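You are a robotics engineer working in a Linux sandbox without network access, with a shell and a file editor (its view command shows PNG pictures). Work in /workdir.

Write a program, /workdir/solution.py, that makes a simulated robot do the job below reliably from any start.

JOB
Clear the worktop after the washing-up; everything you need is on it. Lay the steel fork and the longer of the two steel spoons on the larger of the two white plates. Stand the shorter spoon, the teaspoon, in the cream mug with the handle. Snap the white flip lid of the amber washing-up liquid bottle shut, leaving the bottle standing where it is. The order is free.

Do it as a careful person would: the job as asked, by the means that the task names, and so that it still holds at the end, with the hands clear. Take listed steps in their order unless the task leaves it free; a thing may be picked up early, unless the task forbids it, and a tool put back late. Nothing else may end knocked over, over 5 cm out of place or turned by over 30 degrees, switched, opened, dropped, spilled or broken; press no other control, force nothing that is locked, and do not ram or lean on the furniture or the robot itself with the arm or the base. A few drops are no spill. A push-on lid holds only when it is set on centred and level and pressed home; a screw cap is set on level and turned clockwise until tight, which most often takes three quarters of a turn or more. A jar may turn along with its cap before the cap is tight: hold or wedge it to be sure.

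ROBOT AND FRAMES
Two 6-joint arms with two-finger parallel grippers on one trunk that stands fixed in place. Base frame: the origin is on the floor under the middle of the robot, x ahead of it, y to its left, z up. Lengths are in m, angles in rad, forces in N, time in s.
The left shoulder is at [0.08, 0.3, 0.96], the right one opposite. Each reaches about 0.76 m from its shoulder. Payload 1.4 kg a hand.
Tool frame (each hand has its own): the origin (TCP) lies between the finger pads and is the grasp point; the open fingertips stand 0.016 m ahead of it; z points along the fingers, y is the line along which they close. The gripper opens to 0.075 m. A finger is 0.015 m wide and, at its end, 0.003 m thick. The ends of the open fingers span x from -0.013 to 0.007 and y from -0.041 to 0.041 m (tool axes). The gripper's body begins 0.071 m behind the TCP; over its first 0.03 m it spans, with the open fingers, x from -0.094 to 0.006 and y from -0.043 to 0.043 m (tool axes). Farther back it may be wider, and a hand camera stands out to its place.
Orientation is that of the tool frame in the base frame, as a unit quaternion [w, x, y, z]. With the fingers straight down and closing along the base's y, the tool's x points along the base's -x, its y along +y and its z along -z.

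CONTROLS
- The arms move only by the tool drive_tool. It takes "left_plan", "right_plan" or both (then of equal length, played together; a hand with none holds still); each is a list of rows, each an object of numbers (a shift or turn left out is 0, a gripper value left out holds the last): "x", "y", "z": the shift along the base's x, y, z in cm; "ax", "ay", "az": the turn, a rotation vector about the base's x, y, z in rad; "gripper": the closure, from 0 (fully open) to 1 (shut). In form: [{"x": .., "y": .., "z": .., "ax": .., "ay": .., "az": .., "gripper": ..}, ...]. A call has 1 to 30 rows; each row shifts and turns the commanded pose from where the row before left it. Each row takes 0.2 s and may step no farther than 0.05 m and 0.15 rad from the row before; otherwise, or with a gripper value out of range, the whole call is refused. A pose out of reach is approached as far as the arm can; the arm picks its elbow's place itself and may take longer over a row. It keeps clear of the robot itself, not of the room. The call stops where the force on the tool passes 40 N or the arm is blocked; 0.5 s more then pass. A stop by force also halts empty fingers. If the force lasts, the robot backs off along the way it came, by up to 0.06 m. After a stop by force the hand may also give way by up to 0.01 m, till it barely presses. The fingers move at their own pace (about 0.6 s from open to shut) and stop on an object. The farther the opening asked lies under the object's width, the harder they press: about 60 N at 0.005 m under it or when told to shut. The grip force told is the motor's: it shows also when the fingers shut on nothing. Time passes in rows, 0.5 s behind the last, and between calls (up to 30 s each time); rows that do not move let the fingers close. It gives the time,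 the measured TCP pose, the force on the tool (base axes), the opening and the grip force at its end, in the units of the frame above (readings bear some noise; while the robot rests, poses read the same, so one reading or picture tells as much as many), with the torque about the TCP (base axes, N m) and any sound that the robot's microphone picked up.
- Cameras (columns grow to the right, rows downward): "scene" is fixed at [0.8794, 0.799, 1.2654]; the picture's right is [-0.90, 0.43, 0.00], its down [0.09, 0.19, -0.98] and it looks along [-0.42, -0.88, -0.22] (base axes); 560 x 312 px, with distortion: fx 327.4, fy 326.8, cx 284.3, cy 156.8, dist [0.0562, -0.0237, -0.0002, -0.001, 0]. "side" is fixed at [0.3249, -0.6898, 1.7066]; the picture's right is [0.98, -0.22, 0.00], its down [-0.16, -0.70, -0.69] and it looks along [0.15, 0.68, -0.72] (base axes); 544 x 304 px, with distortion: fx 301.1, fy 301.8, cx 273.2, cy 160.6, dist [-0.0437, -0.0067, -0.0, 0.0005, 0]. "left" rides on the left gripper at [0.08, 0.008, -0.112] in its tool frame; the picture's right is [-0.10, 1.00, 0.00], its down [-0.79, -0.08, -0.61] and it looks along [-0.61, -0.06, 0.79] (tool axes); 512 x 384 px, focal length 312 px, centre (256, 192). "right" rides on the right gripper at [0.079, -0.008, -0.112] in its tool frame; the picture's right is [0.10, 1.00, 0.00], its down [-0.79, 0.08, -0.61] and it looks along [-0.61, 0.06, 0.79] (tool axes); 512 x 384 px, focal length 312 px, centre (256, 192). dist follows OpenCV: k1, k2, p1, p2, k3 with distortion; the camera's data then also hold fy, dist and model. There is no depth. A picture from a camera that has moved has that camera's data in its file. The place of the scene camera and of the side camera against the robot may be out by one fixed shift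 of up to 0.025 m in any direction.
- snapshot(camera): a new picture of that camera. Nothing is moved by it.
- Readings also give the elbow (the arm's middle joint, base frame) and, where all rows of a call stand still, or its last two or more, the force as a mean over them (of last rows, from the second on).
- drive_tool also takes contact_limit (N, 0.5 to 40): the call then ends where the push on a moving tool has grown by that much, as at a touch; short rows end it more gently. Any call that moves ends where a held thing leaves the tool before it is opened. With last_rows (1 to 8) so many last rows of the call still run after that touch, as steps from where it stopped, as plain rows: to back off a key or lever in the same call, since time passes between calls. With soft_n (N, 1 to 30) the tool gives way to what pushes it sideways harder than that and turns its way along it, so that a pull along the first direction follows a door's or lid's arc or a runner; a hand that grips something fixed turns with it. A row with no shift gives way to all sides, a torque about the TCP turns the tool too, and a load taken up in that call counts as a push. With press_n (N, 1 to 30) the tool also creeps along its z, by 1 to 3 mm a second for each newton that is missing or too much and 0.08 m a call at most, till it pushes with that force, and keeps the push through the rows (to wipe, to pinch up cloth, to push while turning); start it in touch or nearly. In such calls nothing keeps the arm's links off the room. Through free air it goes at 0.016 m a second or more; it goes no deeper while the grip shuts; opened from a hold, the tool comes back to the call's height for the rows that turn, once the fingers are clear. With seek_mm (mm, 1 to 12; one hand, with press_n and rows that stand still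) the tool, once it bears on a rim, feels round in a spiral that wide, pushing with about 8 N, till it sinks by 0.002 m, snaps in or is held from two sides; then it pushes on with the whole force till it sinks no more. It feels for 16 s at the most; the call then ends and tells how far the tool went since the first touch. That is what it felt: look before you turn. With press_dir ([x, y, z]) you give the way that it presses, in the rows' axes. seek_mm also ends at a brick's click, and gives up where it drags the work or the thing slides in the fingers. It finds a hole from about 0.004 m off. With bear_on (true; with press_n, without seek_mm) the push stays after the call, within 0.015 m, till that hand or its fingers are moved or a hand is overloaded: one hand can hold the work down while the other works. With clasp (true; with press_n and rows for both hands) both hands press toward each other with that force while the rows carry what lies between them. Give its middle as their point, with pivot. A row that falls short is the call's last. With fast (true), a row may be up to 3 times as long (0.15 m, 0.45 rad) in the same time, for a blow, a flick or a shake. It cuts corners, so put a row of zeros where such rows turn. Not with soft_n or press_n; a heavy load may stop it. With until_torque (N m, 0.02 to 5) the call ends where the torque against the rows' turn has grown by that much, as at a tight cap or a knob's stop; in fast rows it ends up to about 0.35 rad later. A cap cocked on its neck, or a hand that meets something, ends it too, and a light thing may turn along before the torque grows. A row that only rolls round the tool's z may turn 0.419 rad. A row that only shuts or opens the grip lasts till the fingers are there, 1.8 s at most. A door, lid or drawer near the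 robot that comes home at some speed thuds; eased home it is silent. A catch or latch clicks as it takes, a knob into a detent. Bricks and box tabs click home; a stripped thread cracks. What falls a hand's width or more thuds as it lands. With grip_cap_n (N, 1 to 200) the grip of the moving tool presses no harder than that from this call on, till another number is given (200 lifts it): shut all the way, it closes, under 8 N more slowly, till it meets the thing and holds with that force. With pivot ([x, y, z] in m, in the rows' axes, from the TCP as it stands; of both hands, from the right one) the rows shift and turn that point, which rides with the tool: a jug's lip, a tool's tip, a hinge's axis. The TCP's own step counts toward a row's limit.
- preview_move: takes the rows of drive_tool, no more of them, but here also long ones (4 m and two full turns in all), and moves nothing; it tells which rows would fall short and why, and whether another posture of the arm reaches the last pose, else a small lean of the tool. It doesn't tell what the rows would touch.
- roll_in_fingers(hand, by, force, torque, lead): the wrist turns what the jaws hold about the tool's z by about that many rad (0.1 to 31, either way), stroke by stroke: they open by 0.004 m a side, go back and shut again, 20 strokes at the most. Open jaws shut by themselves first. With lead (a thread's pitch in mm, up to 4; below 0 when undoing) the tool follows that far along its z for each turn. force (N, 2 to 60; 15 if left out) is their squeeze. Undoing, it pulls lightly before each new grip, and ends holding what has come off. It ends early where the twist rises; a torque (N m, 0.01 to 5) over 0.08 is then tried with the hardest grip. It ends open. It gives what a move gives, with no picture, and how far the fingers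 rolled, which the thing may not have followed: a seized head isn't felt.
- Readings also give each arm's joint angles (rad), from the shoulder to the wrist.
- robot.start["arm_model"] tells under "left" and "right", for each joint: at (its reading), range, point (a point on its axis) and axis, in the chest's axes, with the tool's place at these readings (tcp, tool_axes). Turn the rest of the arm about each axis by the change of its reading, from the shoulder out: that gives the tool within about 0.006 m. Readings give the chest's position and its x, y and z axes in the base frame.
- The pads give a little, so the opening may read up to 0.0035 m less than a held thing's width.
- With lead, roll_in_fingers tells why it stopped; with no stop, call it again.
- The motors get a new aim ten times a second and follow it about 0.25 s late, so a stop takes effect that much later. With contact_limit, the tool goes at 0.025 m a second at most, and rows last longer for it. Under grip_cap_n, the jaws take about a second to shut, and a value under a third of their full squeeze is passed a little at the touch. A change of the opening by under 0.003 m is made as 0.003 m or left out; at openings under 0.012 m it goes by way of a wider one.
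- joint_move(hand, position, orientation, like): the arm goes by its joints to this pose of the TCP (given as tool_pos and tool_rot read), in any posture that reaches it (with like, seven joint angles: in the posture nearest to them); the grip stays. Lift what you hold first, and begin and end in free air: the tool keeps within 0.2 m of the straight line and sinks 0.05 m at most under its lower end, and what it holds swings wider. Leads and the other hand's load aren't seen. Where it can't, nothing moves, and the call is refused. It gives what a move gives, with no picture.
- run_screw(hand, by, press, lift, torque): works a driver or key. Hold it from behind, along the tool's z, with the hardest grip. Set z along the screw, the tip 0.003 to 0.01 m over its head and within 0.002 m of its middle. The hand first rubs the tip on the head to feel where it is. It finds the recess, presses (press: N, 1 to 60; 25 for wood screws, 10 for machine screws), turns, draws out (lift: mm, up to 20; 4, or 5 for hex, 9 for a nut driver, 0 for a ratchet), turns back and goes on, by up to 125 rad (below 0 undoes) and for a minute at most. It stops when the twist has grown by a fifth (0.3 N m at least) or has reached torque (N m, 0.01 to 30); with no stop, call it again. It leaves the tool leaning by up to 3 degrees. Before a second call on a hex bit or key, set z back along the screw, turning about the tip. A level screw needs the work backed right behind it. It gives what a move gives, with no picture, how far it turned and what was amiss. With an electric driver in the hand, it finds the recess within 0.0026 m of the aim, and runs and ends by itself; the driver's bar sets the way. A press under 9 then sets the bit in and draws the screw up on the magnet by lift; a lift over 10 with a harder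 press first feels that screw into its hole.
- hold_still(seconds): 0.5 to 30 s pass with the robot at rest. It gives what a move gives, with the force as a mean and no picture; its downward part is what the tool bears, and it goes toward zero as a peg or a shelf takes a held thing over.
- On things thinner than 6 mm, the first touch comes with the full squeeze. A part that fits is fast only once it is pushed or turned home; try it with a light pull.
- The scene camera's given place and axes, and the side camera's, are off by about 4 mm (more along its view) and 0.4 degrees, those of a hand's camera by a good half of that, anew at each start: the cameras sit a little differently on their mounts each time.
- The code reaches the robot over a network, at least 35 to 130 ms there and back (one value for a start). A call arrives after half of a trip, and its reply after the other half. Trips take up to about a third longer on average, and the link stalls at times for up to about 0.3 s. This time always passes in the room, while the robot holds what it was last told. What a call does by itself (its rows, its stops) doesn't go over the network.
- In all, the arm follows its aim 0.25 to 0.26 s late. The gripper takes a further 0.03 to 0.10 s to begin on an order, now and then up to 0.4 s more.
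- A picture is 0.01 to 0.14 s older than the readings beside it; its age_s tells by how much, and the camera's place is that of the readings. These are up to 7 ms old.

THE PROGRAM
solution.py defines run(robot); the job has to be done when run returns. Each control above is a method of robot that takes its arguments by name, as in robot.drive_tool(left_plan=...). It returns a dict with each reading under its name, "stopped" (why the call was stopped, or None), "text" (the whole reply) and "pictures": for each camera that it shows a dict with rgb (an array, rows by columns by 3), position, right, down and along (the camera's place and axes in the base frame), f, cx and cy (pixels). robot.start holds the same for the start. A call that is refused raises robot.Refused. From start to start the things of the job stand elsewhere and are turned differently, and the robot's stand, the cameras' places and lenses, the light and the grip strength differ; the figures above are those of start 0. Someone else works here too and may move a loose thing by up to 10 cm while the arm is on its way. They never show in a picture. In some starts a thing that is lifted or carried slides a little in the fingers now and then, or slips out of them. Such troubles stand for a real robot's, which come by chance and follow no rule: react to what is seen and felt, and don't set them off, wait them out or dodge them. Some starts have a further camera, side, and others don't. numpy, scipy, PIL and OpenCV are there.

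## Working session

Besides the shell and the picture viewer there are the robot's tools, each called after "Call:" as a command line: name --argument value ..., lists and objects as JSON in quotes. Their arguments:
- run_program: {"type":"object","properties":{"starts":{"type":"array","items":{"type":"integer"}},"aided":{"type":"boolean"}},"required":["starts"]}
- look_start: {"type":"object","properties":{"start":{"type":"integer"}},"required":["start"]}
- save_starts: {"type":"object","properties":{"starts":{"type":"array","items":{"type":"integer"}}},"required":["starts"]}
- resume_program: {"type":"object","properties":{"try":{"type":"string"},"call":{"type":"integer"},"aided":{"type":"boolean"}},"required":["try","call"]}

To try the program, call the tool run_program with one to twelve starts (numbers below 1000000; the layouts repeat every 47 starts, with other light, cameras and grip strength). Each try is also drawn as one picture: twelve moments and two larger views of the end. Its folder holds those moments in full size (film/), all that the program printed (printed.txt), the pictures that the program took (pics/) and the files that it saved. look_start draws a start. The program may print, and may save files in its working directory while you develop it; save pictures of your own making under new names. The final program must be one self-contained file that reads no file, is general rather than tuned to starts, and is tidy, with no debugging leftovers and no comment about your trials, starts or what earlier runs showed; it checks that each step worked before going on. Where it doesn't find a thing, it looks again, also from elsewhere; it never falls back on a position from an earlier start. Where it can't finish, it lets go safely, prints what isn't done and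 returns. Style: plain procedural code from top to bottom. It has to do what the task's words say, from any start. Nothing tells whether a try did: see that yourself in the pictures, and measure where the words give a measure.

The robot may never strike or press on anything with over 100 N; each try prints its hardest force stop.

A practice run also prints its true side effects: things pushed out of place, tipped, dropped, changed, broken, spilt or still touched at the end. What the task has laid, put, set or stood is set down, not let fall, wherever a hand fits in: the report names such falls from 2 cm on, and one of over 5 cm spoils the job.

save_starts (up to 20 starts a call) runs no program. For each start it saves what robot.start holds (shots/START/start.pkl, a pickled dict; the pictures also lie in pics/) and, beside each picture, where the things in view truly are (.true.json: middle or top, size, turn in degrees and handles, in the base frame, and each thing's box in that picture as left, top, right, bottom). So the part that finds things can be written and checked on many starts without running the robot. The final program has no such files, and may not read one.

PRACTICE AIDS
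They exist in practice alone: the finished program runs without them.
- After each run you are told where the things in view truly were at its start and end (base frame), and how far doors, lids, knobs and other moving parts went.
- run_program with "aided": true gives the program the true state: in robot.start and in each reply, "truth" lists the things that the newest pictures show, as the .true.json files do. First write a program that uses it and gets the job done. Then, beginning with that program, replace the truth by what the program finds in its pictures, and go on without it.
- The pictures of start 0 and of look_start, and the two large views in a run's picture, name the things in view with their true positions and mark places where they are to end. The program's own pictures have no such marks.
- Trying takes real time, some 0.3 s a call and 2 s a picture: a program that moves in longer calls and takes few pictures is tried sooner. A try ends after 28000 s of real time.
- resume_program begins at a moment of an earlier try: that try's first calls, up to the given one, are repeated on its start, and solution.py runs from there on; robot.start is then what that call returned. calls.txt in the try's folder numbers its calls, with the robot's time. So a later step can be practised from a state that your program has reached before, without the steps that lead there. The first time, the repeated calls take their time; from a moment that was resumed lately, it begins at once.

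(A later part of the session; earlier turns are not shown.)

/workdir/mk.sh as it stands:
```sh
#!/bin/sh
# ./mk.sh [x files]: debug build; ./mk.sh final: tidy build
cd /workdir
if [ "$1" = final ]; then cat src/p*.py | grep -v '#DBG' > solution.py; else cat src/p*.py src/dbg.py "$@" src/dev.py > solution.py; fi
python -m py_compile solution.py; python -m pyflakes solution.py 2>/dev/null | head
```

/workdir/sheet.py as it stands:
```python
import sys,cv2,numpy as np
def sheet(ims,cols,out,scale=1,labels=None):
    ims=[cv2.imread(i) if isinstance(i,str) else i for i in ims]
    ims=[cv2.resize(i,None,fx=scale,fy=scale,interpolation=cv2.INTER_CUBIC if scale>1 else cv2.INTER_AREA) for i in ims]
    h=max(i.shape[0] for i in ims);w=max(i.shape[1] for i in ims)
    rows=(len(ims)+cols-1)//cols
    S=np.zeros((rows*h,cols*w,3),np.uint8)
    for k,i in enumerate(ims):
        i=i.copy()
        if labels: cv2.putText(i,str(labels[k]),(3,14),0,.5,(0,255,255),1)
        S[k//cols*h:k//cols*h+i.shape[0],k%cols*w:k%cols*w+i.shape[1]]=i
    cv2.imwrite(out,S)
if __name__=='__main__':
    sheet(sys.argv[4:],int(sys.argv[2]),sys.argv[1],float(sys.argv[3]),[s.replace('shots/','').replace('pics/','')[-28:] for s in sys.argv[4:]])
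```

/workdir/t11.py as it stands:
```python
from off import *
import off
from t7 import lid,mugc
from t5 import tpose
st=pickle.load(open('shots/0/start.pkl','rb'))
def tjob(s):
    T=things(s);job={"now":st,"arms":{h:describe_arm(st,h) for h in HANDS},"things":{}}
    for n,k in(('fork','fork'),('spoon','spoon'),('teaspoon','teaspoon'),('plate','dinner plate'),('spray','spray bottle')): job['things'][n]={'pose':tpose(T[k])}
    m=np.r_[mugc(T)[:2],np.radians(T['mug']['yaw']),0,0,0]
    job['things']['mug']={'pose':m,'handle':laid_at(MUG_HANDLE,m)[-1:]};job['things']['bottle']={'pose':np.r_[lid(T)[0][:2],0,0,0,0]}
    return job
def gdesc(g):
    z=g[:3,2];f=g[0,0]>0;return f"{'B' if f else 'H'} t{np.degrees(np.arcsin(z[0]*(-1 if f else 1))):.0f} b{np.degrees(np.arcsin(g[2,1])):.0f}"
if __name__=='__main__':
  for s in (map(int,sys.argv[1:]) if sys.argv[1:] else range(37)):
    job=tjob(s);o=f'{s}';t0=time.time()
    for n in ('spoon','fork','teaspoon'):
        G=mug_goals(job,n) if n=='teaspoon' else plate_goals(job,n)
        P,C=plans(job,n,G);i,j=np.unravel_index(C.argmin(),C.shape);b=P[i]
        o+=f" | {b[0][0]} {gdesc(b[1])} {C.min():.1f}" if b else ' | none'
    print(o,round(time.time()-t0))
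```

```bash
cd /workdir && cat src/p2_views.py src/p4_cutlery.py
```

```text
# ---------------------------------------------------------------- pictures and their true poses

MAP_CORNER = np.array([0.26, -0.8])
MAP_SIZE = (0.6, 1.6)
PATCH = 20
FREE_ROWS = 290
FINGER_CORNERS = np.array([[0.007, -0.001, 0.018], [0.007, 0.004, 0.018], [-0.013, 0.0, 0.018],
                           [0.01, 0.022, -0.045], [0.01, 0.024, -0.07], [0.01, -0.001, -0.07],
                           [-0.09, -0.001, -0.04]])


def project(view, points):
    seen = (points - view["place"].astype(points.dtype)) @ view["axes"].astype(points.dtype)
    return view["centre"] + view["f"] * seen[..., :2] / np.maximum(seen[..., 2:], 1e-3)


def rays(view, pixels):
    flat = (np.asarray(pixels, float) - view["centre"]) / view["f"]
    return np.concatenate([flat, np.ones_like(flat[..., :1])], -1) @ view["axes"].T


def onto_level(view, pixels, height):
    ways = rays(view, pixels)
    return view["place"] + ways * (height - view["place"][2]) / ways[..., 2:]


def sample(image, pixels):
    """Bilinear values of an image at any array of pixels, zero outside it."""
    flat = np.asarray(pixels, np.float32).reshape(-1, 2)
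    padded = np.concatenate([flat, np.zeros((-len(flat) % 1024, 2), np.float32)])
    values = cv2.remap(image, padded.reshape(-1, 1024, 2), None, cv2.INTER_LINEAR)
    return values.reshape(len(padded), -1)[:len(flat)].reshape(pixels.shape[:-1] + image.shape[2:])


def map_points(height, cell):
    """A level grid of points over the worktop."""
    x, y = (np.float32(corner + cell * np.arange(round(size / cell))) for corner, size in zip(MAP_CORNER, MAP_SIZE))
    return np.dstack(np.broadcast_arrays(x[:, None], y, np.float32(height)))


def brightness(view):
    return np.log(cv2.cvtColor(view["rgb"], cv2.COLOR_RGB2GRAY).astype(np.float32) + 10)


def free_of_fingers(arm, view, width):
    """Mask of the pixels that the hand's own fingers leave free."""
    mask = np.full(view["rgb"].shape[:2], 255, np.uint8)
    mounted = dict(view, place=arm["camera"], axes=arm["camera_axes"])
    for side in (-1, 1):
        corners = project(mounted, (FINGER_CORNERS + [0, width / 2, 0]) * [1, side, 1])
        cv2.fillConvexPoly(mask, cv2.convexHull(corners.astype(np.int32)), 0)
    mask[-1] = 0
    return cv2.erode(mask, np.ones((11, 11), np.uint8))


def speckle(view):
    """The worktop's fine texture as seen from above, in millimetre cells; zero where unseen."""
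    points = map_points(TOP, 0.001)
    pixels = project(view, points)
    shade = sample(brightness(view), pixels)
    coarseness = ((points - view["place"]) ** 2).sum(-1) / (view["place"][2] - TOP) / view["f"]
    bare = (sample(view["free"], pixels) == 255) & (coarseness < 0.003)
    if bare.any():
        bare &= cv2.GaussianBlur(shade, (0, 0), 2) < np.percentile(shade[bare], 20) + 0.55
    bare = cv2.erode(bare.astype(np.uint8), np.ones((15, 15), np.uint8))
    grain = cv2.GaussianBlur(shade, (0, 0), 0.8) - cv2.GaussianBlur(shade, (0, 0), 3)
    view["speckle"] = (np.clip(800 * grain, -120, 120) * bare).astype(np.int8)
    view["patches"] = cv2.blur(255 * bare, (2 * PATCH, 2 * PATCH))[::25, ::25] > 180


def match_speckle(new, old, reach):
    """Pixels of two views that show the same spots of the worktop."""
    cells, wide = [], PATCH + reach
    for i, j in 25 * np.argwhere(new["patches"] & old["patches"]):
        area = old["speckle"][max(i - wide, 0):i + wide + 1, max(j - wide, 0):j + wide + 1]
        if area.shape != (2 * wide + 1,) * 2:
            continue
        area = area.astype(np.float32)
        patch = new["speckle"][i - PATCH:i + PATCH + 1, j - PATCH:j + PATCH + 1].astype(np.float32)
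        fit = cv2.matchTemplate(area, patch, cv2.TM_CCORR)
        fit /= np.linalg.norm(patch) * np.linalg.norm(area[reach:-reach, reach:-reach]) + 1
        u, v = np.unravel_index(fit.argmax(), fit.shape)
        if not (0 < u < 2 * reach and 0 < v < 2 * reach):
            continue
        peak, before, after = fit[u, v], fit[[u - 1, u], [v, v - 1]], fit[[u + 1, u], [v, v + 1]]
        fit[max(u - 4, 0):u + 5, max(v - 4, 0):v + 5] = 0
        if peak > max(0.3, 1.5 * fit.max()):
            fine = 0.5 * (before - after) / (before + after - 2 * peak - 1e-9)
            cells.append([[i, j], [i + u - reach + fine[0], j + v - reach + fine[1]]])
    spots = np.insert(MAP_CORNER + 0.001 * np.reshape(cells, (-1, 2, 2)), 2, TOP, axis=2)
    return project(new, spots[:, 0]), project(old["mapped"], spots[:, 1])


def place_camera(job, view):
    arm = job["arms"][view["hand"]]
    axes = turn(view["error"][3:]) @ view["read"][1]
    view["tool"] = view["read"][0] + view["error"][:3]
    view["place"], view["axes"] = view["tool"] + axes @ arm["camera"], axes @ arm["camera_axes"]


def tie_equations(first, second, pixels, others):
    """Misfit of matched pixels, in standard deviations, and its slope by both views' errors."""
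    spots = onto_level(first, pixels, TOP)
    ways, seen = spots - first["place"], (spots - second["place"]) @ second["axes"]
    lens = np.dstack([np.tile(np.eye(2), (len(seen), 1, 1)), -seen[:, :2] / seen[:, 2:]])
    lens = second["f"] / seen[:, 2, None, None] * lens @ second["axes"].T
    along = lens @ (np.eye(3) - (ways / ways[:, 2:])[:, :, None] * UP)
    slope = np.dstack([along, -along @ cross_matrix(spots - first["tool"]),
                       -lens, lens @ cross_matrix(spots - second["tool"])])
    noise = 0.35 * np.hypot(1, norm(ways) / norm(seen))[:, None]
    return (project(second, spots) - others) / noise, slope / noise[:, :, None]


def error_prior(job):
    """Inverse covariance of the errors of all views."""
    views = job["views"]
    modes, joints = (np.array([view[key] for view in views]) for key in ("modes", "joints"))
    same_arm = np.array([[a["hand"] == b["hand"] for b in views] for a in views])
    shared = np.einsum("aik,bjk->abij", modes, modes)
    shared += local_error(joints, joints)[..., None] * np.eye(6)
    cover = (shared * same_arm[..., None, None]).transpose(0, 2, 1, 3).reshape(6 * len(views), -1)
    return np.linalg.inv(cover + np.diag(np.tile(np.repeat([0.0005, 0.002], 3) ** 2, len(views))))


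def adjust(job):
    """Fit the errors of all views to their ties, and each arm's faults to those errors."""
    views, prior = job["views"], error_prior(job)
    errors = np.concatenate([view["error"] for view in views])
    for tolerance in (30, 10, 4, 2):
        normal, pull = prior.copy(), prior @ errors
        for a, b, pixels, others in job["ties"]:
            misfit, slope = tie_equations(views[a], views[b], pixels, others)
            weighted = (slope / (1 + (norm(misfit) / tolerance) ** 2)[:, None, None]).reshape(-1, 12)
            both = np.r_[6 * a:6 * a + 6, 6 * b:6 * b + 6]
            normal[np.ix_(both, both)] += weighted.T @ slope.reshape(-1, 12)
            pull[both] += weighted.T @ misfit.ravel()
        errors = errors - np.linalg.solve(normal, pull)
        for view, error in zip(views, errors.reshape(-1, 6)):
            view["error"] = error
            place_camera(job, view)
    weights = (prior @ errors).reshape(-1, 6)
    for hand, arm in job["arms"].items():
        own = [k for k, view in enumerate(views) if view["hand"] == hand]
        if own:
            arm["postures"], arm["weights"] = np.array([views[k]["joints"] for k in own]), weights[own]
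            arm["faults"] = sum(weights[k] @ views[k]["modes"] for k in own)


def tones(view):
    return np.log(cv2.GaussianBlur(view["rgb"].astype(np.float32), (0, 0), 1) + 10)


def worktop_tone(job, view):
    """The worktop's colour as a view's camera has seen it so far."""
    bare, known = map_points(TOP, 0.025)[view["patches"]], job["arms"][view["hand"]].setdefault("tones", [])
    if len(bare):
        known.append(np.median(sample(tones(view), project(view, bare)), axis=0))
    return np.median(known or [[4.5] * 3], axis=0)


def colour_map(view, colour):
    """The mask of one of the colours that things are known by, judged against the worktop's colour,
    or a tint in which a step of 255 sets a thing off from its background."""
    if colour not in view["derived"]:
        red, light, blue = np.moveaxis(tones(view) - view["tone"], -1, 0)
        red, yellow = red - light, light - blue
        masks = {"bare": (light < 0.3) & (np.abs(red) < 0.08) & (np.abs(yellow) < 0.12),
                 "white": light > 0.55,
                 "mottled": ndimage.morphological_gradient(light, 5) > 0.2,
                 "cream": (light > -0.2) & (np.abs(red - 0.03) < 0.08) & (np.abs(yellow - 0.26) < 0.14),
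                 "amber": (red > 0.11) & (yellow > 0.35),
                 "teal": (red < -0.2) & (np.abs(yellow) < 0.2)}
        view["derived"].update({name: np.uint8(mask) * view["free"] for name, mask in masks.items()},
                               lighter=np.int16(255 * light / 0.35), yellower=np.int16(255 * yellow / 0.12))
    return view["derived"][colour]


def look(job, hand):
    """Take a picture with a hand's camera and work out from where it was truly taken."""
    picture, arm = job["robot"].snapshot(camera=hand)["pictures"][hand], job["arms"][hand]
    axes = picture_axes(picture) @ arm["camera_axes"].T
    read = (picture["position"] - axes @ arm["camera"], axes)
    joints, rgb = inverse(arm, *read)[0], np.array(picture["rgb"][:FREE_ROWS], np.uint8)
    view = {"hand": hand, "rgb": rgb, "read": read, "joints": joints, "f": float(picture["f"]),
            "centre": np.float32([picture["cx"] - 0.5, picture["cy"] - 0.5]),
            "modes": error_modes(arm, joints), "error": pose_error(job, hand, joints)}
    for each in [*job["views"], view]:
        each["derived"] = {}
    view["free"] = free_of_fingers(arm, view, job["now"][hand + "_width"])
    place_camera(job, view)
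    speckle(view)
    views, tied = job["views"], 0
    overlaps = [(view["patches"] & old["patches"]).sum() for old in views]
    for k in np.argsort(overlaps)[::-1][:8]:
        pixels, others = match_speckle(view, views[k], 28)
        if len(pixels) >= 4 and tied < 4:
            job["ties"].append((len(views), k, pixels, others))
            tied += 1
    views.append(view)
    adjust(job)
    speckle(view)
    view["tone"] = worktop_tone(job, view)
    view["mapped"] = {key: view[key] for key in ("place", "axes", "centre", "f")}
    return view


def map_worktop(job, views):
    """Note the wide stretches that look like worktop or whose speckle has tied two views, and the
    foremost of such ties, which lie along the front edge."""
    spots = [[9.0, 9.0, TOP]]
    for a, b, pixels, others in job["ties"]:
        sound = norm(tie_equations(job["views"][a], job["views"][b], pixels, others)[0]) < 3
        spots.extend(onto_level(job["views"][a], pixels[sound], TOP))
    points = map_points(TOP, 0.005)
    bare = (KDTree(spots).query(points)[0] < 0.02) | (colour_share(views, "bare", points) > 0.4)
    bare = ndimage.binary_closing(ndimage.binary_opening(bare, iterations=2), iterations=5)
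    stretches = ndimage.label(bare)[0]
    job["worktop"] = np.float32(bare & (np.bincount(stretches.ravel())[stretches] > 1500))
    job["front"] = np.percentile(np.array(spots)[:, 0], 1)


def on_worktop(job, points, margin):
    """Tell whether each point is over the worktop and by a margin behind its front edge."""
    cells = (points[..., :2] - MAP_CORNER) / 0.005
    return (sample(job["worktop"], cells[..., ::-1]) > 0.5) & (points[..., 0] > job["front"] + margin)


# ---------------------------------------------------------------- finding the cutlery

# Place along the piece, half width and height over the worktop, in millimetres, handle first.
SPOON_PROFILE = np.array([
    [-94.5, 3.5, 3], [-88, 6.3, 2.5], [-68, 6, 2], [-40, 5.4, 6], [-15, 4, 10.7], [12, 3, 15],
    [29, 3.7, 15.7], [34, 6, 14.5], [39, 12.5, 13], [47, 17.4, 11.4], [61, 20, 10.8],
    [75, 17.6, 11.3], [87, 12, 12.4], [94.5, 3.5, 13]])
FORK_PROFILE = np.array([
    [-97, 3.5, 3], [-92, 5.8, 2.7], [-72, 5.7, 2.4], [-45, 5, 5.8], [-16, 4, 9], [7, 3, 11.3],
    [16, 3.9, 11.2], [24, 7.5, 10], [35, 11.5, 7.3], [48, 12.5, 3], [60, 12.5, 1.8],
    [70, 12.3, 4.5], [84, 11.8, 12.8], [97, 11.3, 20.5]])
PROFILES = {"fork": FORK_PROFILE * 0.001, "spoon": SPOON_PROFILE * 0.001,
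            "teaspoon": SPOON_PROFILE * 0.00074}
# Share of the way from a piece's middle to its tip at which it balances.
BALANCE = 0.33
# How each piece can be rolled at rest: face up, face down, or the fork on either edge.
ROLLS = {"fork": [0, np.pi, -1.73, 1.73], "spoon": [0, np.pi], "teaspoon": [0, np.pi]}


def edges_at(view, pixels, blur):
    """Strength times doubled direction of a picture's edges at some pixels, and whether these are free."""
    if blur not in view["derived"]:
        rows, columns = np.gradient(cv2.GaussianBlur(brightness(view), (0, 0), 0.7))
        free = np.float32(view["free"] == 255)
        grain = cv2.medianBlur(cv2.convertScaleAbs(np.hypot(rows, columns), alpha=4000), 31) / 4000
        scale = free / (columns**2 + rows**2 + np.float32(np.clip(0.006 + 2.5 * grain, 0, 0.05)) ** 2)
        field = np.dstack([(rows**2 - columns**2) * scale, -2 * rows * columns * scale, free])
        view["derived"][blur] = np.int16(10000 * cv2.GaussianBlur(field, (0, 0), blur))
    return np.float32(sample(view["derived"][blur], pixels)) / 10000


def edge_support(views, strokes, blur):
    """How well the pictures show an edge along each stroke, from -1 to 1; 0 where none sees it."""
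    total, weight = 0, 0.05
    for view in views:
        ends = project(view, strokes)
        x, y = np.moveaxis(ends[..., 1, :] - ends[..., 0, :], -1, 0)
        field = edges_at(view, 0.5 * (ends[..., 0, :] + ends[..., 1, :]), blur)
        total += (x * x - y * y) * field[..., 0] + 2 * x * y * field[..., 1]
        weight += (x * x + y * y) * field[..., 2]
    return total / weight


def outline(profile):
    """Short strokes along both sides of a piece of cutlery, those of the handle first."""
    along = np.r_[np.linspace(profile[0, 0], profile[6, 0], 15)[:-1],
                  np.interp(np.linspace(6, 13, 15), np.arange(14), profile[:, 0])]
    side = np.column_stack([np.interp(along, profile[:, 0], column) for column in profile.T])
    sides = np.stack([side, side * [1, -1, 1]], 1)
    return np.stack([sides[:-1], sides[1:]], 2).reshape(-1, 2, 3)


def ground(job, points):
    """How high the plate stands over the worktop under each point."""
    if "plate" not in job["things"]:
        return np.zeros(points.shape[:-1])
    out = norm(points[..., :2] - job["things"]["plate"]["pose"][:2])
    return np.interp(out, [0.07, 0.092, PLATE_RADIUS], [0.006, 0.0185, PLATE_RIM], right=0)


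def borne(job, points):
    """Tell whether each point is over the worktop or the plate."""
    return on_worktop(job, points, -0.05) | (ground(job, points) > 0)


def resting(job, name, poses):
    """The poses with the lift and slope at which a piece rests there on the worktop or the plate.
    An end that reaches no farther than the plate's rim lies under it, unless the given pose is lifted."""
    profile, slopes, rolls = PROFILES[name], np.float32(np.arange(-20, 21) * 0.015), np.array(ROLLS[name])
    given, poses = poses[:, 3], poses * [1, 1, 1, 0, 0, 1]
    side = rolls[np.abs(poses[:, 5:] - rolls).argmin(-1)]
    rocking = np.where(side == 0, 0.32, 0.1)
    poses[:, 5] = np.clip(poses[:, 5], side - rocking, side + rocking)
    underside = np.maximum(profile[:, 2] - 0.6 * profile[:, 1], 0)
    hull = laid_at(np.stack([profile, profile * [1, -1, 1], profile * [1, 0, 0] + underside[:, None] * UP]), poses)
    heights, depths = ground(job, hull), TOP - hull[..., 2]
    low = (given < depths.max((1, 2)) + 0.002) & (ground(job, poses) == 0)
    heights[low & ((heights == 0) | (heights > 0.0185)).all((1, 2))] = 0
    needs = np.float32(heights + depths).max(1)
    lifts = (needs[:, None] - slopes[:, None] * np.float32(profile[:, 0])).max(-1)
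    lowest = np.argmin(lifts + slopes * BALANCE * profile[-1, 0], axis=-1)
    poses[:, 3], poses[:, 4] = lifts[np.arange(len(poses)), lowest], slopes[lowest]
    return poses


def both_halves(values):
    """A mean of each row of values in which its weaker half counts most."""
    halves = values.reshape(len(values), 2, -1).mean(-1)
    return 0.5 * (halves.min(-1) + halves.mean(-1))


def piece_scores(job, views, name, poses, blur):
    """How well both the handle and the head of a piece show at each pose."""
    return both_halves(edge_support(views, laid_at(outline(PROFILES[name]), resting(job, name, poses)), blur))


def surround(name, margin):
    """Points all round a piece of cutlery."""
    side = PROFILES[name] + [0, margin, 0]
    side[[0, -1]] += [[-margin, -margin, 0], [margin, -margin, 0]]
    return np.vstack([side, side * [1, -1, 1]])


def openness(job, views, points):
    """How surely each point lies over the plate's well or the bare worktop."""
    heights = ground(job, points)
    return np.maximum(colour_share(views, "bare", points), (heights > 0) & (heights < 0.02))


def apartness(job, views, name, poses):
    """How far a piece at each pose is set off from its ground and from other things: 1 if it lies free.
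    It counts less along the plate's rim, and more where its head glitters on the blank plate."""
    on_edge = np.abs(np.sin(poses[:, 5, None, None])) > 0.7
    spines = laid_at(PROFILES[name] * [1, 0, 1], poses) + 0.85 * on_edge * PROFILES[name][:, 1:2] * UP
    flat = np.column_stack([poses[:, :5], np.pi * np.round(poses[:, 5] / np.pi)])
    around = both_halves(openness(job, views, laid_at(surround(name, 0.008), flat)))
    apart = np.clip((around - colour_share(views, "bare", spines).mean(-1)) / 0.4, 0, 1)
    lines = np.linspace(spines[:, 0, :2], spines[:, -1, :2], 20, axis=1)
    apart *= borne(job, lines).mean(-1) > 0.3
    heights = ground(job, lines)
    across_well = (heights < 0.0065).mean(-1) > 0.47
    glitter = np.minimum(4 * colour_share(views, "mottled", spines[:, 5:]).mean(-1), 1 + 0.5 * across_well)
    apart *= np.select([(heights > 0.02).mean(-1) > 0.4, heights.all(-1)], [0.6, glitter], 1)
    for other in PROFILES.keys() & job["things"].keys() - {name}:
        taken = np.linspace(*laid_at(PROFILES[other][[0, -1]] * [1, 0, 1], job["things"][other]["pose"]), 60)
        away = KDTree(taken[:, :2]).query(lines)[0]
        apart *= ((away < 0.009).mean(-1) < 0.35) * (1 - 0.7 * np.exp(-(away / 0.026) ** 2).mean(-1))
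    return apart


def handle_spots(job, views, near, reach):
    """Places and headings, seen from above, where edges on the ground run one way for a stretch."""
    points = map_points(TOP + 0.006, 0.003)
    points[..., 2] += ground(job, points)
    total, weight = 0, 1.0
    for view in views:
        pixels = project(view, points)
        field = edges_at(view, pixels, 1.5)
        edge = field[..., 0] + 1j * field[..., 1]
        ahead = onto_level(view, pixels + level(np.angle(edge) / 2)[..., :2], points[..., 2:])
        nearness = norm(points - view["place"]) ** -2
        total += nearness * np.abs(edge) * np.exp(2j * heading(ahead - points))
        weight += nearness * field[..., 2]
    fused = ndimage.gaussian_filter(total / weight, 1.5) * (norm(points[..., :2] - near[:2]) < reach)
    fused *= ndimage.uniform_filter(openness(job, views, points) * borne(job, points), 13)
    best = np.argsort(-np.abs(fused), axis=None)[:min(3000, (np.abs(fused) > 0.05).sum() + 1)]
    return points.reshape(-1, 3)[best], np.angle(fused).ravel()[best] / 2


def refine_piece(job, views, name, poses, blurs=(3.0, 1.5, 0.6)):
    """The best poses near the given ones, and their scores."""
    for blur, step in zip(blurs, (0.003, 0.0015, 0.0007)):
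        poses, scores = climb(lambda tried: piece_scores(job, views, name, tried, blur), poses,
                              step * np.array([1, 1, 14, 0, 0, 40]), 6)
    return resting(job, name, poses), scores


def distinct_best(poses, scores, count, spacing):
    """The best of the poses that differ from each other."""
    poses, kept = poses[np.argsort(-scores)], []
    while len(poses) and len(kept) < count:
        kept.append(poses[0].copy())
        turned = np.abs(wrap(poses[:, [2, 5]] - poses[0, [2, 5]])).sum(-1)
        poses = poses[norm(poses[:, :2] - poses[0, :2]) + 0.07 * turned > spacing]
    return np.array(kept)


def running_on(views, name, poses):
    """How clearly edges go on beyond both ends of a piece at each pose, as those of a rim would."""
    beyond = PROFILES[name][-1, 0] + np.linspace([0.01, 0.02], [0.04, 0.05], 4)
    strokes = np.array([[[[end * x, y, 0.004] for x in pair] for pair in beyond for y in (-0.005, 0.005)]
                        for end in (-1, 1)])
    return np.maximum(edge_support(views, laid_at(strokes, poses), 1.5).mean(-1).min(-1) - 0.2, 0)


def find_piece(job, views, name, near, reach):
    """The pose within reach of an expected one at which a piece's outline fits best, and its score.
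    A piece is likelier at the very place, face up, and on the plate just as it was laid there."""
    spots, ways = handle_spots(job, views, near, reach)
    pick, flip, swing, roll = combinations(np.arange(len(spots)), [0, np.pi], [-0.11, 0, 0.11], ROLLS[name])
    facing = ways[pick] + flip + swing
    ahead = PROFILES[name][-1, 0] * np.array([0.4, 0.1, 0.6, -0.1])[pick % 4]
    poses = flat_poses(spots[pick] + ahead[:, None] * level(facing), facing)
    poses[:, 5] = roll
    scores = in_batches(lambda some: piece_scores(job, views, name, some, 2.0)
                        * (0.5 + apartness(job, views, name, some)), poses)
    poses = distinct_best(poses, scores * np.where(roll == 0, 1, 0.8), 240, 0.01)
    poses, scores = climb(lambda tried: piece_scores(job, views, name, tried, 1.0), poses,
                          [0.003, 0.003, 0.04, 0, 0, 0], 3)
    poses = distinct_best(poses, scores * (0.2 + apartness(job, views, name, poses)), 24, 0.015)
    propped = refine_piece(job, views, name, poses[:4] + [0, 0, 0, PLATE_RIM, 0, 0])[0]
    poses, scores = refine_piece(job, views, name, np.vstack([poses, propped, near]), (1.0, 1.0, 0.6))
    scores = (scores - running_on(views, name, poses)) * apartness(job, views, name, poses)
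    same_place = np.exp(-(norm(poses[:, :2] - near[:2]) / 0.05) ** 2)
    as_laid = np.exp(-(wrap(poses[:, 2] - near[2]) / 0.15) ** 2) * (ground(job, poses) > 0)
    scores += 0.1 * same_place * (1 + as_laid) - 0.1 * (np.abs(poses[:, 5]) > 1)
    global DBG; DBG = poses, scores  #DBG
    return poses[scores.argmax()], scores.max()


def find_leaning_handle(views, mug):
    """The top of the spoon handle that best fits leaning on the mug's rim from inside, and its score.
    Only what shows within the mug's mouth or beyond its rim counts, since the rim has edges of its own."""
    middle = np.r_[mug[:2], TOP + MUG_RIM]
    lean, skew, out = combinations(np.radians(np.arange(0, 360, 1.5)), np.radians(np.arange(-45, 46, 15)),
                                   [-0.012, 0, 0.012, 0.024])
    rests = middle + 0.034 * level(lean)
    ways = rests - np.r_[mug[:2], TOP + MUG_FLOOR] + out[:, None] * level(lean + skew)
    spines = rests[:, None] + np.linspace(-0.05, 0.025, 13)[:, None] * (ways / norm(ways)[:, None])[:, None]
    widths = np.linspace(0.0023, 0.0045, 13)[:, None] * level(lean[:, None, None] + [[-np.pi / 2], [np.pi / 2]])
    sides = spines[:, None] + widths
    strokes, total, count = np.stack([sides[:, :, :-1], sides[:, :, 1:]], -2), 0, 8
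    for view in views:
        through = norm(onto_level(view, project(view, strokes.mean(-2)), middle[2]) - middle)
        shown = (through < 0.031) | (through > 0.045) & (strokes[..., 0, 2] > middle[2])
        total += (shown * edge_support([view], strokes, 0.6)).sum((1, 2))
        count += shown.sum((1, 2))
    return spines[np.argmax(total / count), -1], np.max(total / count)
```

```bash
cd /workdir && rm -rf src_old8 && cp -r src src_old8 && ./mk.sh && cat off.py && cat view.py && cat anom.py && df -h /workdir | tail -1
```

```text
import pickle,glob,os,sys,cv2,time,numpy as np
from sheet import sheet
from summ import things
np.set_printoptions(suppress=True,linewidth=200,precision=3)
for _f in sorted(glob.glob('/workdir/src/p*.py'))+['/workdir/src/dbg.py']: exec(compile(open(_f).read(),_f,'exec'))
def runs(n): return sorted(glob.glob(f'runs/{n:03d}_start*'),key=lambda s:int(s.split('start')[1].split('_')[0]))
def truth(run): return things(int(run.split('start')[1].split('_')[0])%47)
def log(run): return pickle.load(open(run+'/log.pkl','rb'))
class Fake:
    def snapshot(s,camera): return s.o
def replay(run,upto=None,cache=True):
    f=f'{run}/job{upto}.pkl'
    if cache and os.path.exists(f): return pickle.load(open(f,'rb'))
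    L=log(run);r=Fake();r.start=L[0][2]
    job={"robot": r, "now": r.start, "views": [], "ties": [], "things":{}, "arms": {h: describe_arm(r.start, h) for h in HANDS}}
    for i,(n,k,o) in enumerate(L):
        if n=='snapshot':
            if k['camera'] in HANDS:
                r.o=o;look(job,k['camera'])['call']=i
                if upto and len(job['views'])>=upto: break
        elif 'left_tool_pos' in o: job['now']={a:b for a,b in o.items() if a!='pictures'}
    job['robot']=None
    for v in job['views']: del v['speckle'];v['derived']={}
    if cache: pickle.dump(job,open(f,'wb'))
    return job
from off import *
# view.py cols scale run:k,k,k run:k,k
ims=[];labs=[]
for a in sys.argv[3:]:
    r,ks=a.split(':');V=[o['pictures'][k['camera']]['rgb'] for n,k,o in log('runs/'+r.replace('_','_start')) if n=='snapshot' and k['camera'] in HANDS]
    for k in ks.split(','): ims.append(np.array(V[int(k)],np.uint8)[:290][::-1,::-1,::-1]);labs.append(r+' '+k)
sheet(ims,int(sys.argv[1]),'v/a.png',float(sys.argv[2]),labs)
# anom.py RUN: only the unusual lines of each dbg.txt
import sys,glob,re
for f in sorted(sum((glob.glob(f'runs/{int(a):03d}_start*/dbg.txt') for a in sys.argv[1:]),[])):
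    print('##',f[5:-8]);seen=set();last=None
    for l in open(f):
        l=re.sub(' +',' ',l.strip());w=l.split();show=False
        if not w: continue
        if w[0]=='==': show=w[1] in seen or w[-1]=='None' or w[1]=='NO';seen.add(w[1]);last=None if show else l
        elif w[0]=='confirm':
            s,c=float(w[-3]),float(w[-1]);d=[int(x) for x in re.search(r'\[(.*?)\]',l)[1].split()];show=s>=.15 and c<.4 and not(s==1 and w[1] in('fork','spoon') and 'teaspoon' in seen) or max(map(abs,d[:2]))>7 and w[1]!='bottle'
        elif w[0]=='note':
            p=[float(x) for x in re.search(r'\[(.*?)\]',l)[1].split()];sc=float(l.split(']')[1].split()[0]);m=re.search(r'truth \[(.*?)\]',l)
            show=sc<(.5 if 'oo' in w[1] or w[1]=='fork' else .33) or abs(p[5])>1
            if m and w[1] in('fork','spoon','teaspoon'): t=eval(m[1]);show|=abs(t[0]-p[0])+abs(t[1]-p[1])>.015
        elif w[0]=='inhand':
            d=[int(x) for x in re.search(r'\[(.*?)\]',l)[1].split()];show=abs(d[0])>7 or abs(d[1])>6 or abs(d[2]-8)>9 or w[-2]!='None' and abs(float(w[-1])-float(w[-2]))>20
        elif w[0]=='in': show=float(w[2])<.35
        elif w[0]=='cap': show=float(w[-3])<.47
        elif w[0]=='lid': show=int(w[-1])>25 or float(w[-2])<.28
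        elif w[0]=='!!call': show='None click' not in l
        elif w[0] in('MISSED','Not','Traceback'): show=True
        elif w[0] in('hover','near','down','lifted','over','low','end'):
            d=[int(x) for x in re.search(r'\[(.*?)\]',l)[1].split()];F=[float(x) for x in re.search(r'F \[(.*?)\]',l)[1].split()];show=max(map(abs,d))>12 or max(map(abs,F))>14
        if show:
            if last: print(last);last=None
            print(' ',l[:140])
/dev/vda        252G   13G   69G  16% /
```

Call:
run_program --starts '[46]'

```text
start 46: the program ran to its end; ended at 388 s after 205 calls; force stops 0; side effects: none; picture: runs/039_start46/film.png
truly, at the start (base frame, m): fork middle [0.572, 0.267, 0.911], turned -87.0 degrees; dinner plate middle [0.5, -0.033, 0.912], turned -90.0 degrees; spoon middle [0.411, 0.201, 0.909], turned 137.0 degrees; teaspoon middle [0.507, -0.298, 0.907], turned 37.0 degrees; mug top [0.517, -0.473, 0.907], turned 121.0 degrees; flip lid of the washing-up liquid middle [0.741, -0.154, 1.113], turned to 70.0 degrees (shut 0.0, open 150.0); mug middle [0.508, -0.458, 0.947], turned 121.0 degrees; spray bottle middle [0.5, 0.403, 1.035], turned -90.0 degrees; spray bottle trigger middle [0.5, 0.439, 1.125], turned to -0.0 degrees (shut 0.0, open 20.0); middle cupboard drawer middle [0.675, -0.37, 0.777], slid to 0.0 (shut 0.0, open 0.665); top drawer unit drawer middle [0.675, 0.19, 0.777], slid to 0.0 (shut 0.0, open 0.665); side plate middle [0.71, 0.355, 0.91], turned -90.0 degrees
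truly, at the end (base frame, m): fork middle [0.504, -0.008, 0.923], turned 177.0 degrees; dinner plate middle [0.5, -0.033, 0.912], turned -90.0 degrees; spoon middle [0.511, -0.049, 0.921], turned 178.0 degrees; teaspoon middle [0.535, -0.457, 0.972], turned -140.0 degrees; mug top [0.517, -0.473, 0.907], turned 121.0 degrees; flip lid of the washing-up liquid middle [0.743, -0.139, 1.101], turned to -0.0 degrees (shut 0.0, open 150.0); spray bottle middle [0.5, 0.403, 1.035], turned -90.0 degrees; spray bottle trigger middle [0.5, 0.439, 1.125], turned to -0.0 degrees (shut 0.0, open 20.0); mug middle [0.508, -0.458, 0.947], turned 121.0 degrees
truly, parts that move: flip lid of the washing-up liquid turns from 0 (shut) to 150 (open) degrees: 70 at the start, -0 to 70 on the way, -0 at the end; spray bottle trigger turns from 0 (shut) to 20 (open) degrees: -0 at the start, -0 to -0 on the way, -0 at the end; middle cupboard drawer slides from 0 (shut) to 665 (open) mm: 0 at the start, 0 to 0 on the way, 0 at the end; top drawer unit drawer slides from 0 (shut) to 665 (open) mm: 0 at the start, 0 to 0 on the way, 0 at the end; second drawer unit drawer slides from 0 (shut) to 665 (open) mm: 0 at the start, 0 to 0 on the way, 0 at the end; tank lid turns from 0 (shut) to 160 (open) degrees: 141.2 at the start, 141.2 to 141.2 on the way, 141.2 at the end
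```

```bash
cd /workdir && python anom.py 39 && cut -c1-150 runs/039_start46/dbg.txt | head -70; ls runs/038_start46 runs/038_start46/pics | head -30; cat pv.py; cat runs/038_start46/pics/096*.json | head -50
```

```text
## 039_start46
== spoon left B t40 b-4 s-11 plate
  confirm spoon v29 [ 0 0 10] seen 0.93 score 0.34
  confirm mug v35 [10 -7 0] seen 0.96 score 0.83
== teaspoon right H t30 b0 s-32 mug
  confirm teaspoon v36 [ 5 -2 0] seen 1.0 score 0.01
  == teaspoon right H t30 b0 s-32 mug
note plate [ 0.499 -0.032  0.     0.     0.     0.   ] 0.75 v0+12
note mug [ 0.505 -0.465  0.     0.     0.     0.   ] 0.39 v0+12
note bottle [ 0.733 -0.139  3.128  0.     0.     0.   ] 0.49 v0+12
note spray [ 0.503  0.397 -1.571  0.     0.     0.   ] 0.85 v0+12
note fork [ 0.568  0.263 -1.515 -0.     0.     0.06 ] 0.78 v0+12
note spoon [ 0.412  0.2    2.365 -0.     0.    -0.06 ] 0.7 v0+12
note teaspoon [ 0.504 -0.296  0.629 -0.     0.    -0.06 ] 0.76 v0+12
  confirm bottle v15 [   3    0 -167] seen 1.0 score 0.85
  confirm bottle v15 [  2   0 -33] seen 1.0 score 0.83
  confirm bottle v15 [ 0  0 33] seen 1.0 score 0.85
  confirm bottle v15 [ 0  0 33] seen 1.0 score 0.81
lid [84. 70.] 0.44 16
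cap shift [ 0.    -0.001 -0.004] 0.59 away 0.33
   way c47 pad [ -4 -52  53] aim [ -1 -52  51] pitch 3.5 F [-8. -2. -2.]
   way c49 pad [ -4 -50  22] aim [ -7 -50  29] pitch 3.5 F [ 4.  0. -1.]
   way c52 pad [ -3 -34  22] aim [ -1 -31  20] pitch 3.8 F [-6. -2. -2.]
   way c53 pad [ -1 -18  25] aim [  0 -15  20] pitch 3.4 F [-4. -1. -1.]
   way c54 pad [-1  0 20] aim [ 0  3 17] pitch 3.7 F [-7. -2. -2.]
   press c54 pad [-1  0 20] aim [ 0  3 17] pitch 3.7 F [-7. -2. -2.]
   press c55 pad [ 0  1 19] aim [ 2  3 14] pitch 3.7 F [-7. -2. -2.]
   press c56 pad [ 0  0 19] aim [ 1  2 11] pitch 3.7 F [-1. -0.  0.]
   press c57 pad [ 1  1 15] aim [1 2 8] pitch 3.8 F [6. 1. 3.]
  !!call 58 None click
   press c58 pad [ 1  1 11] aim [0 1 5] pitch 3.7 F [8. 1. 4.]
   back c59 pad [-118  -28   42] aim [-122  -28   46] pitch 24.5 F [6. 1. 3.]
  confirm bottle v20 [0 0 0] seen 0.93 score 0.91
  confirm bottle v20 [1 0 0] seen 0.84 score 0.78
  confirm bottle v20 [0 0 0] seen 1.0 score 0.85
  confirm bottle v20 [0 0 0] seen 1.0 score 0.81
lid [246.   5.] 0.55 21
== fork left B t20 b-15 s4 plate
  hover c74 tipz 56 err [-1 -4  5] [-0.3 -0.1 -0.8] F [-12.   3.  -4.] w 0.0 40.5
  confirm fork v21 [3 1 0] seen 0.86 score 0.67
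  confirm fork v22 [1 0 0] seen 0.89 score 0.66
  near c82 tipz 18 err [ 0  0 -1] [-0.   0.2 -0.1] F [-6.  1. -2.] w 0.0239 0.0
  down c84 tipz 4 err [3 1 3] [-0.  -0.7 -0.2] F [ 4. -2.  6.] w 0.0241 0.3
  lifted c87 tipz 47 err [-1  0  2] [ 0.1  0.3 -0.2] F [ 0.  1. -0.] w 0.0059 53.0
  over c89 tipz 47 err [1 1 1] [-0.  -0.1  0.1] F [-3.  2. -1.] w 0.0059 53.1
  confirm plate v23 [3 0 0] seen 0.28 score 1.0
  low c95 tipz 20 err [-2  2 -2] [0.4 0.5 0.1] F [-1.  0. -2.] w 0.0059 52.6
  confirm plate v24 [0 0 0] seen 0.28 score 0.74
  end c97 tipz 20 err [-1  0  4] [ 0.2  0.2 -0.1] F [ 4. -2. -0.] w 0.0059 53.1
note fork [ 0.498 -0.008  3.082  0.015 -0.03  -0.32 ] 0.95 v25+3
== spoon left B t40 b-4 s-11 plate
  hover c108 tipz 64 err [2 0 7] [ 0.1 -0.1  0.3] F [ 1. -1.  2.] w 0.0 40.7
  confirm spoon v28 [ 1  2 11] seen 0.86 score 0.55
  confirm spoon v29 [ 0  0 10] seen 0.93 score 0.34
  near c114 tipz 15 err [ 0  1 -1] [-0.  -0.3 -0. ] F [0. 1. 2.] w 0.0263 0.0
  down c115 tipz 2 err [-1  2  2] [-0.2  0.   0.7] F [-5.  3.  8.] w 0.0263 0.0
  lifted c118 tipz 37 err [-2  0 -8] [0.1 1.6 0.2] F [ 0.  0. -3.] w 0.0077 52.5
  over c121 tipz 45 err [0 0 0] [-0.1  0.   0. ] F [-2.  1. -1.] w 0.0077 52.4
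  confirm plate v30 [1 1 0] seen 0.33 score 0.98
  low c127 tipz 26 err [-3  0  4] [ 0.1 -0.  -0.2] F [-3.  4. -3.] w 0.0077 53.9
  confirm plate v31 [-1  0  0] seen 0.28 score 0.74
  end c129 tipz 25 err [-2 -1  9] [-0.1 -0.2 -0.3] F [ 2. -2.  0.] w 0.0077 53.1
note spoon [ 0.509 -0.048  3.095  0.013 -0.075  0.268] 0.69 v32+3
  confirm mug v35 [10 -7  0] seen 0.96 score 0.83
== teaspoon right H t30 b0 s-32 mug
  hover c143 tipz 62 err [ 1 -2 -3] [-0.3  0.7 -0.7] F [ 4. -1.  1.] w 0.0 40.9
  confirm teaspoon v36 [ 5 -2  0] seen 1.0 score 0.01
note teaspoon [ 0.466 -0.246  0.4   -0.     0.     0.004] 0.82 v37+3
  confirm mug v40 [0 0 0] seen 1.0 score 0.82
== teaspoon right H t30 b0 s-32 mug
  hover c156 tipz 64 err [ 1 -3 -1] [-0.3  0.3 -1. ] F [ 4. -1.  1.] w 0.0 38.7
  confirm teaspoon v41 [0 0 0] seen 1.0 score 0.57
  confirm teaspoon v42 [0 0 0] seen 1.0 score 0.5
  near c162 tipz 18 err [0 1 1] [ 0.  -0.3  0.2] F [ 0. -2.  2.] w 0.0263 0.1
  down c163 tipz 5 err [-2  1  5] [-0.  -0.3  0.2] F [-5. -3.  7.] w 0.0263 0.1
  lifted c166 tipz 39 err [-1  0 -6] [ 0.2  0.9 -0.2] F [ 1.  1. -2.] w 0.0063 52.7
  over c171 tipz 218 err [ 0  0 -2] [ 0.3 -0.3 -0.4] F [-1.  2. -2.] w 0.0063 52.8
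runs/038_start46:
calls.txt
film
film.png
pics
printed.txt
solution.py

runs/038_start46/pics:
000_left.json
000_left.png
000_right.json
000_right.png
000_scene.json
000_scene.png
000_side.json
000_side.png
007_left.json
007_left.png
010_left.json
010_left.png
012_left.json
012_left.png
014_left.json
014_left.png
017_left.json
017_left.png
019_left.json
019_left.png
024_right.json
from off import *
# pv.py cols scale rundir call,call
ims=[];labs=[]
import glob
for k in sys.argv[4].split(','):
    f=sorted(glob.glob(f'runs/{sys.argv[3].replace("_","_start")}/pics/{int(k):03d}_*.png'))[0]
    ims.append(cv2.imread(f)[:290][::-1,::-1].copy());labs.append(f.split('/')[-1])
sheet(ims,int(sys.argv[1]),'v/a.png',float(sys.argv[2]),labs)
{"position": [0.5269, 0.1248, 1.0585], "right": [-0.977, 0.0417, -0.2091], "down": [-0.1577, 0.5193, 0.8399], "along": [0.1437, 0.8536, -0.5008], "f": 311.7, "cx": 256.0, "cy": 192.0, "age_s": 0.103}
```

```bash
cd /workdir && sed -n '1,12p;88,135p' runs/038_start46/calls.txt | cut -c1-170; wc -l runs/038_start46/calls.txt; ls runs/038_start46/pics/*.png | xargs -n1 basename | tr '\n' ' '; cat dry.py; cat t52.py
```

```text
1 2.2 s drive_tool
2 4.4 s drive_tool
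3 6.7 s drive_tool
4 8.1 s drive_tool
5 10.3 s drive_tool
6 10.4 s snapshot
7 12.7 s drive_tool
8 12.8 s snapshot
9 15.0 s drive_tool
10 15.1 s snapshot
11 17.3 s drive_tool
12 17.4 s snapshot
88 187.9 s drive_tool
89 188.0 s snapshot
90 190.4 s drive_tool
91 190.6 s snapshot
92 192.9 s drive_tool
93 193.1 s snapshot
94 201.3 s drive_tool
95 201.4 s snapshot
96 210.9 s drive_tool
97 211.1 s snapshot
98 220.5 s drive_tool
99 222.9 s drive_tool
100 223.0 s snapshot
101 225.3 s drive_tool
102 225.4 s snapshot
103 227.8 s drive_tool
104 227.9 s snapshot
105 230.2 s drive_tool
106 230.3 s snapshot
107 232.8 s drive_tool
108 232.9 s snapshot
109 235.3 s drive_tool
110 235.4 s snapshot
111 237.9 s drive_tool
112 239.0 s drive_tool
113 240.6 s drive_tool
114 240.7 s snapshot
115 243.0 s drive_tool
116 243.2 s snapshot
117 245.5 s drive_tool
118 245.6 s snapshot
119 247.8 s drive_tool
120 247.9 s snapshot
121 250.3 s drive_tool
122 250.5 s snapshot
123 252.9 s drive_tool
124 253.0 s snapshot
125 268.6 s drive_tool
126 271.4 s drive_tool
127 271.5 s snapshot
128 274.1 s drive_tool
129 274.2 s snapshot
130 277.1 s drive_tool
131 277.2 s snapshot
132 294.7 s drive_tool
133 299.3 s drive_tool
134 300.9 s drive_tool
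135 301.0 s snapshot
542 runs/038_start46/calls.txt
000_left.png 000_right.png 000_scene.png 000_side.png 007_left.png 010_left.png 012_left.png 014_left.png 017_left.png 019_left.png 024_right.png 026_right.png 029_right.png 031_right.png 033_right.png 036_right.png 042_left.png 044_left.png 049_right.png 052_right.png 056_right.png 080_left.png 083_left.png 088_right.png 090_right.png 096_left.png 103_left.png 110_left.png 112_left.png 115_left.png 117_left.png 120_left.png 124_left.png 126_left.png 128_left.png 130_left.png 132_left.png 135_left.png 139_right.png 141_right.png 143_right.png 146_right.png 148_right.png 150_right.png 154_left.png 156_left.png 158_left.png 163_left.png 166_left.png 168_left.png 171_left.png 173_left.png 178_left.png 181_left.png 190_left.png 192_left.png 194_left.png 196_left.png 199_left.png 202_left.png 204_left.png 206_left.png 208_left.png 210_left.png 213_left.png 217_right.png 219_right.png 221_right.png 223_right.png 225_right.png 227_right.png 230_right.png 232_right.png 234_right.png 236_right.png 238_right.png 243_left.png 245_left.png 247_left.png 249_left.png 251_left.png 253_left.png 257_right.png 259_right.png 262_right.png 264_right.png 266_right.png 268_right.png 272_left.png 274_left.png 276_left.png 278_left.png 280_left.png 284_left.png 286_left.png 288_left.png 290_left.png 292_left.png 294_left.png 298_right.png 300_right.png 302_right.png 304_right.png 307_right.png 309_right.png 313_left.png 315_left.png 317_left.png 319_left.png 321_left.png 326_left.png 330_left.png 338_left.png 341_left.png 348_left.png 350_left.png 352_left.png 355_right.png 359_right.png 365_right.png 375_right.png 380_right.png 386_right.png 388_right.png 391_right.png 393_right.png 395_right.png 399_left.png 401_left.png 403_left.png 405_left.png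 407_left.png 409_left.png 413_right.png 415_right.png 417_right.png 420_right.png 422_right.png 424_right.png 427_left.png 429_left.png 431_left.png 434_left.png 436_left.png 438_left.png 441_right.png 443_right.png 448_left.png 453_left.png 461_left.png 463_left.png 465_left.png 467_left.png 469_left.png 472_left.png 475_left.png 477_left.png 479_left.png 481_left.png 483_left.png 487_right.png 489_right.png 491_right.png 493_right.png 495_right.png 497_right.png 499_right.png 502_right.png 504_right.png 506_right.png 508_right.png 512_left.png 514_left.png 516_left.png 518_left.png 520_left.png 522_left.png 527_right.png 529_right.png 531_right.png 533_right.png 535_right.png 537_right.png 540_left.png 542_left.png 545_left.png 547_left.png 549_left.png 552_left.png 554_left.png 556_left.png 558_left.png 560_left.png 562_left.png 566_right.png 568_right.png 570_right.png 572_right.png 575_right.png 577_right.png 580_left.png 582_left.png 584_left.png 586_left.png 588_left.png 592_right.png 594_right.png # dry.py [-r] layouts: control flow + planning with perfect kinematics and stubbed vision; -r = random extra shifts of the pieces
import off
from off import *
from t11 import tjob
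import builtins
def dry(s,seed=None,verbose=False):
    W=tjob(s)['things'];T=things(s);from t7 import lid
    start=pickle.load(open(f'shots/{s}/start.pkl','rb'));out=[];edge=W['spray']['pose'][0]-.13;J={}
    if seed is not None:
        rng=np.random.default_rng(seed*100+s)
        for n in PROFILES:
            for _ in range(200):
                p=W[n]['pose']+np.r_[rng.uniform(.04,.1)*level(np.float64(rng.uniform(0,6.3)))[:2],rng.uniform(-.6,.6),0,0,0];pts=laid_at(surround(n,.005),p)
                if pts[:,0].min()>edge and (pts[:,0]<edge+np.where(pts[:,1]<W['spray']['pose'][1]-.45,.22,.27)).all() and crowding({'things':W},n,piece_frame(p[None]),(n,))[0]<2.5: W[n]['pose']=p;break
    P0={n:W[n]['pose'][:3].round(2).tolist() for n in PROFILES}
    class R:
        Refused=KeyError;held=None;lid=70;truth={};log=[0]
        def __init__(r): r.start=start;r.s={k:v for k,v in start.items()}
        def drive_tool(r,**k):
            (key,rows),=[(a,b) for a,b in k.items() if 'plan' in a];h=key[:-5];p,a=read_pose(r.s,h);r.s=dict(r.s,stopped=None,heard=None);arm=J['arms'][h] if J else None
            for w in rows:
                d=np.array([w.get(c,0) for c in 'xyz'])/100;t=np.array([w.get(c,0) for c in('ax','ay','az')]);assert norm(d)<=.05 and norm(t)<=.15
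                p=p+d;a=turn(t)@a
                if arm and inverse(arm,p,a)[1]<-.01: out.append('LIMIT');verbose and builtins.print('LIMIT',[sys._getframe(i).f_code.co_name for i in(3,4,5)],*inverse(arm,p,a))
                if 'gripper' in w:
                    assert 0<=w['gripper']<=1
                    wd=(1-w['gripper'])*.075
                    if wd>.005 and r.held:
                        f=frame(p,a)@r.held[1];n=r.held[0];r.held=None
                        if abs(f[2,0])>.7: W.pop(n)
                        else: W[n]['pose']=resting({'things':W},n,flat_poses(f[None,:2,3],[heading(f[:3,0])]))[0]
                    if wd==0 and not r.held and r.s[h+'_width']>0:
                        for n in PROFILES.keys()&W.keys():
                            q=carried(np.linalg.inv(piece_frame(W[n]['pose']))@frame(p,a),FINGERTIP[None])[0]
                            if abs(q[0])<.097 and abs(q[1])<.012 and q[2]<.006: r.held=n,np.linalg.inv(backed(frame(p,a),.006))@piece_frame(W[n]['pose'])
                    r.s[h+'_width']=.007 if r.held and wd==0 else wd
            cap=np.r_[W['bottle']['pose'][:2],TOP+CAP_TOP]
            if r.lid and norm(carried(frame(p,a),PAD[None])[0]-cap-.004*UP)<.012 and carried(frame(p,a),PAD[None])[0,2]<cap[2]+.009: r.lid=0;r.s['heard']='click'
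            r.s[h+'_tool_pos']=p;r.s[h+'_tool_rot']=Rotation.from_matrix(a).as_quat()[[3,0,1,2]];return r.s
    r=R()
    def look(job,hand):
        J.update(job);arm=job['arms'][hand];t=tool_now(job,hand)
        v={'hand':hand,'rgb':np.zeros((290,512,3),np.uint8),'f':312.,'centre':np.float32([256,192]),'place':carried(t,arm['camera'][None])[0],'axes':t[:3,:3]@arm['camera_axes']};job['views'].append(v);return v
    def note(job,n,views,*a):
        if n in W: job['things'][n]=dict(W[n],views=[]);return True
    g=map_points(TOP,.025).reshape(-1,3);g=g[(g[:,0]>edge+.015)&(g[:,0]<edge+np.where(g[:,1]<W['spray']['pose'][1]-.55,.2,.24))]
    def travel(job,hand,tool,load=None):
        ok=TR(job,hand,tool,load)
        if not ok: out.append('NOWAY:'+sys._getframe(1).f_code.co_name)
        return ok
    def pr(*a):
        if verbose: builtins.print(*a)
        if a[0]=='==': out.append(f'{a[1][:2]} {a[2][0]} {a[3]} {str(a[4])[0]};')
        if str(a[0]).startswith('Not'): out.append(' '.join(a).upper())
    vars(off).update(look=look,note=note,confirm=lambda *a:True,find_piece=lambda j,v,n,*a:(W[n]['pose'],1),map_worktop=lambda job,v:job.update(front=edge-.01),find_solid=lambda v,n,*a:(W[n]['pose'],1),print=pr,travel=travel,
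        on_worktop=lambda job,p,m:((p[...,0]>edge+.015)&(p[...,0]<edge+.225)&(ground(job,p)==0)),
        find_leaning_handle=lambda v,m:(np.r_[m[0]+.045,m[1],1.02],float('teaspoon' not in W)),cap_shift=lambda *a:(np.zeros(3),1),read_lid=lambda *a:(lid(T)[1],np.radians(r.lid),1))
    off.run(r);o=' '.join(dict.fromkeys(out) if 'LIMIT' in out else out);return o+(str(P0) if 'NOT' in o and seed is not None else '')
TR=off.travel
if __name__=='__main__':
    A=sys.argv[1:];seed=int(A.pop(0)[2:]) if A and A[0].startswith('-r') else None
    for s in (map(int,A) if A else range(37)):
        o=dry(s,seed,len(A)==1)
        if A or any(w in o for w in('NO','LIMIT')): print(s,o,flush=True)
import off
from off import *
from t11 import tjob
job=tjob(5)
job.update(missed=[],front=.36)
edge=.37
vars(off).update(on_worktop=lambda job,p,m:((p[...,0]>edge+.015)&(p[...,0]<edge+.225)&(ground(job,p)==0)))
job['things']['plate']['pose'][:2]=.499,-.032
for pose in ([0.58,0.076,4.03,0.014,0.15,0.064],[0.59,0.061,3.658,0.014,0.135,0],[0.559,0.065,4.289,0.015,-0.12,-0.032],[0.602,0.182,4.593,0,0,0]):
    job['things']['fork']['pose']=np.array(pose)
    c,g,t=choose_move(job,'fork');print(pose,c and (c[0],gdesc(c[1])),t)
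```

```bash
cd /workdir && export OMP_NUM_THREADS=1 OPENBLAS_NUM_THREADS=1 && python pv.py 3 0.9 038_46 096,103,110,112,115,117,120,154,163,173,178,181
```

```text
(no output)
```

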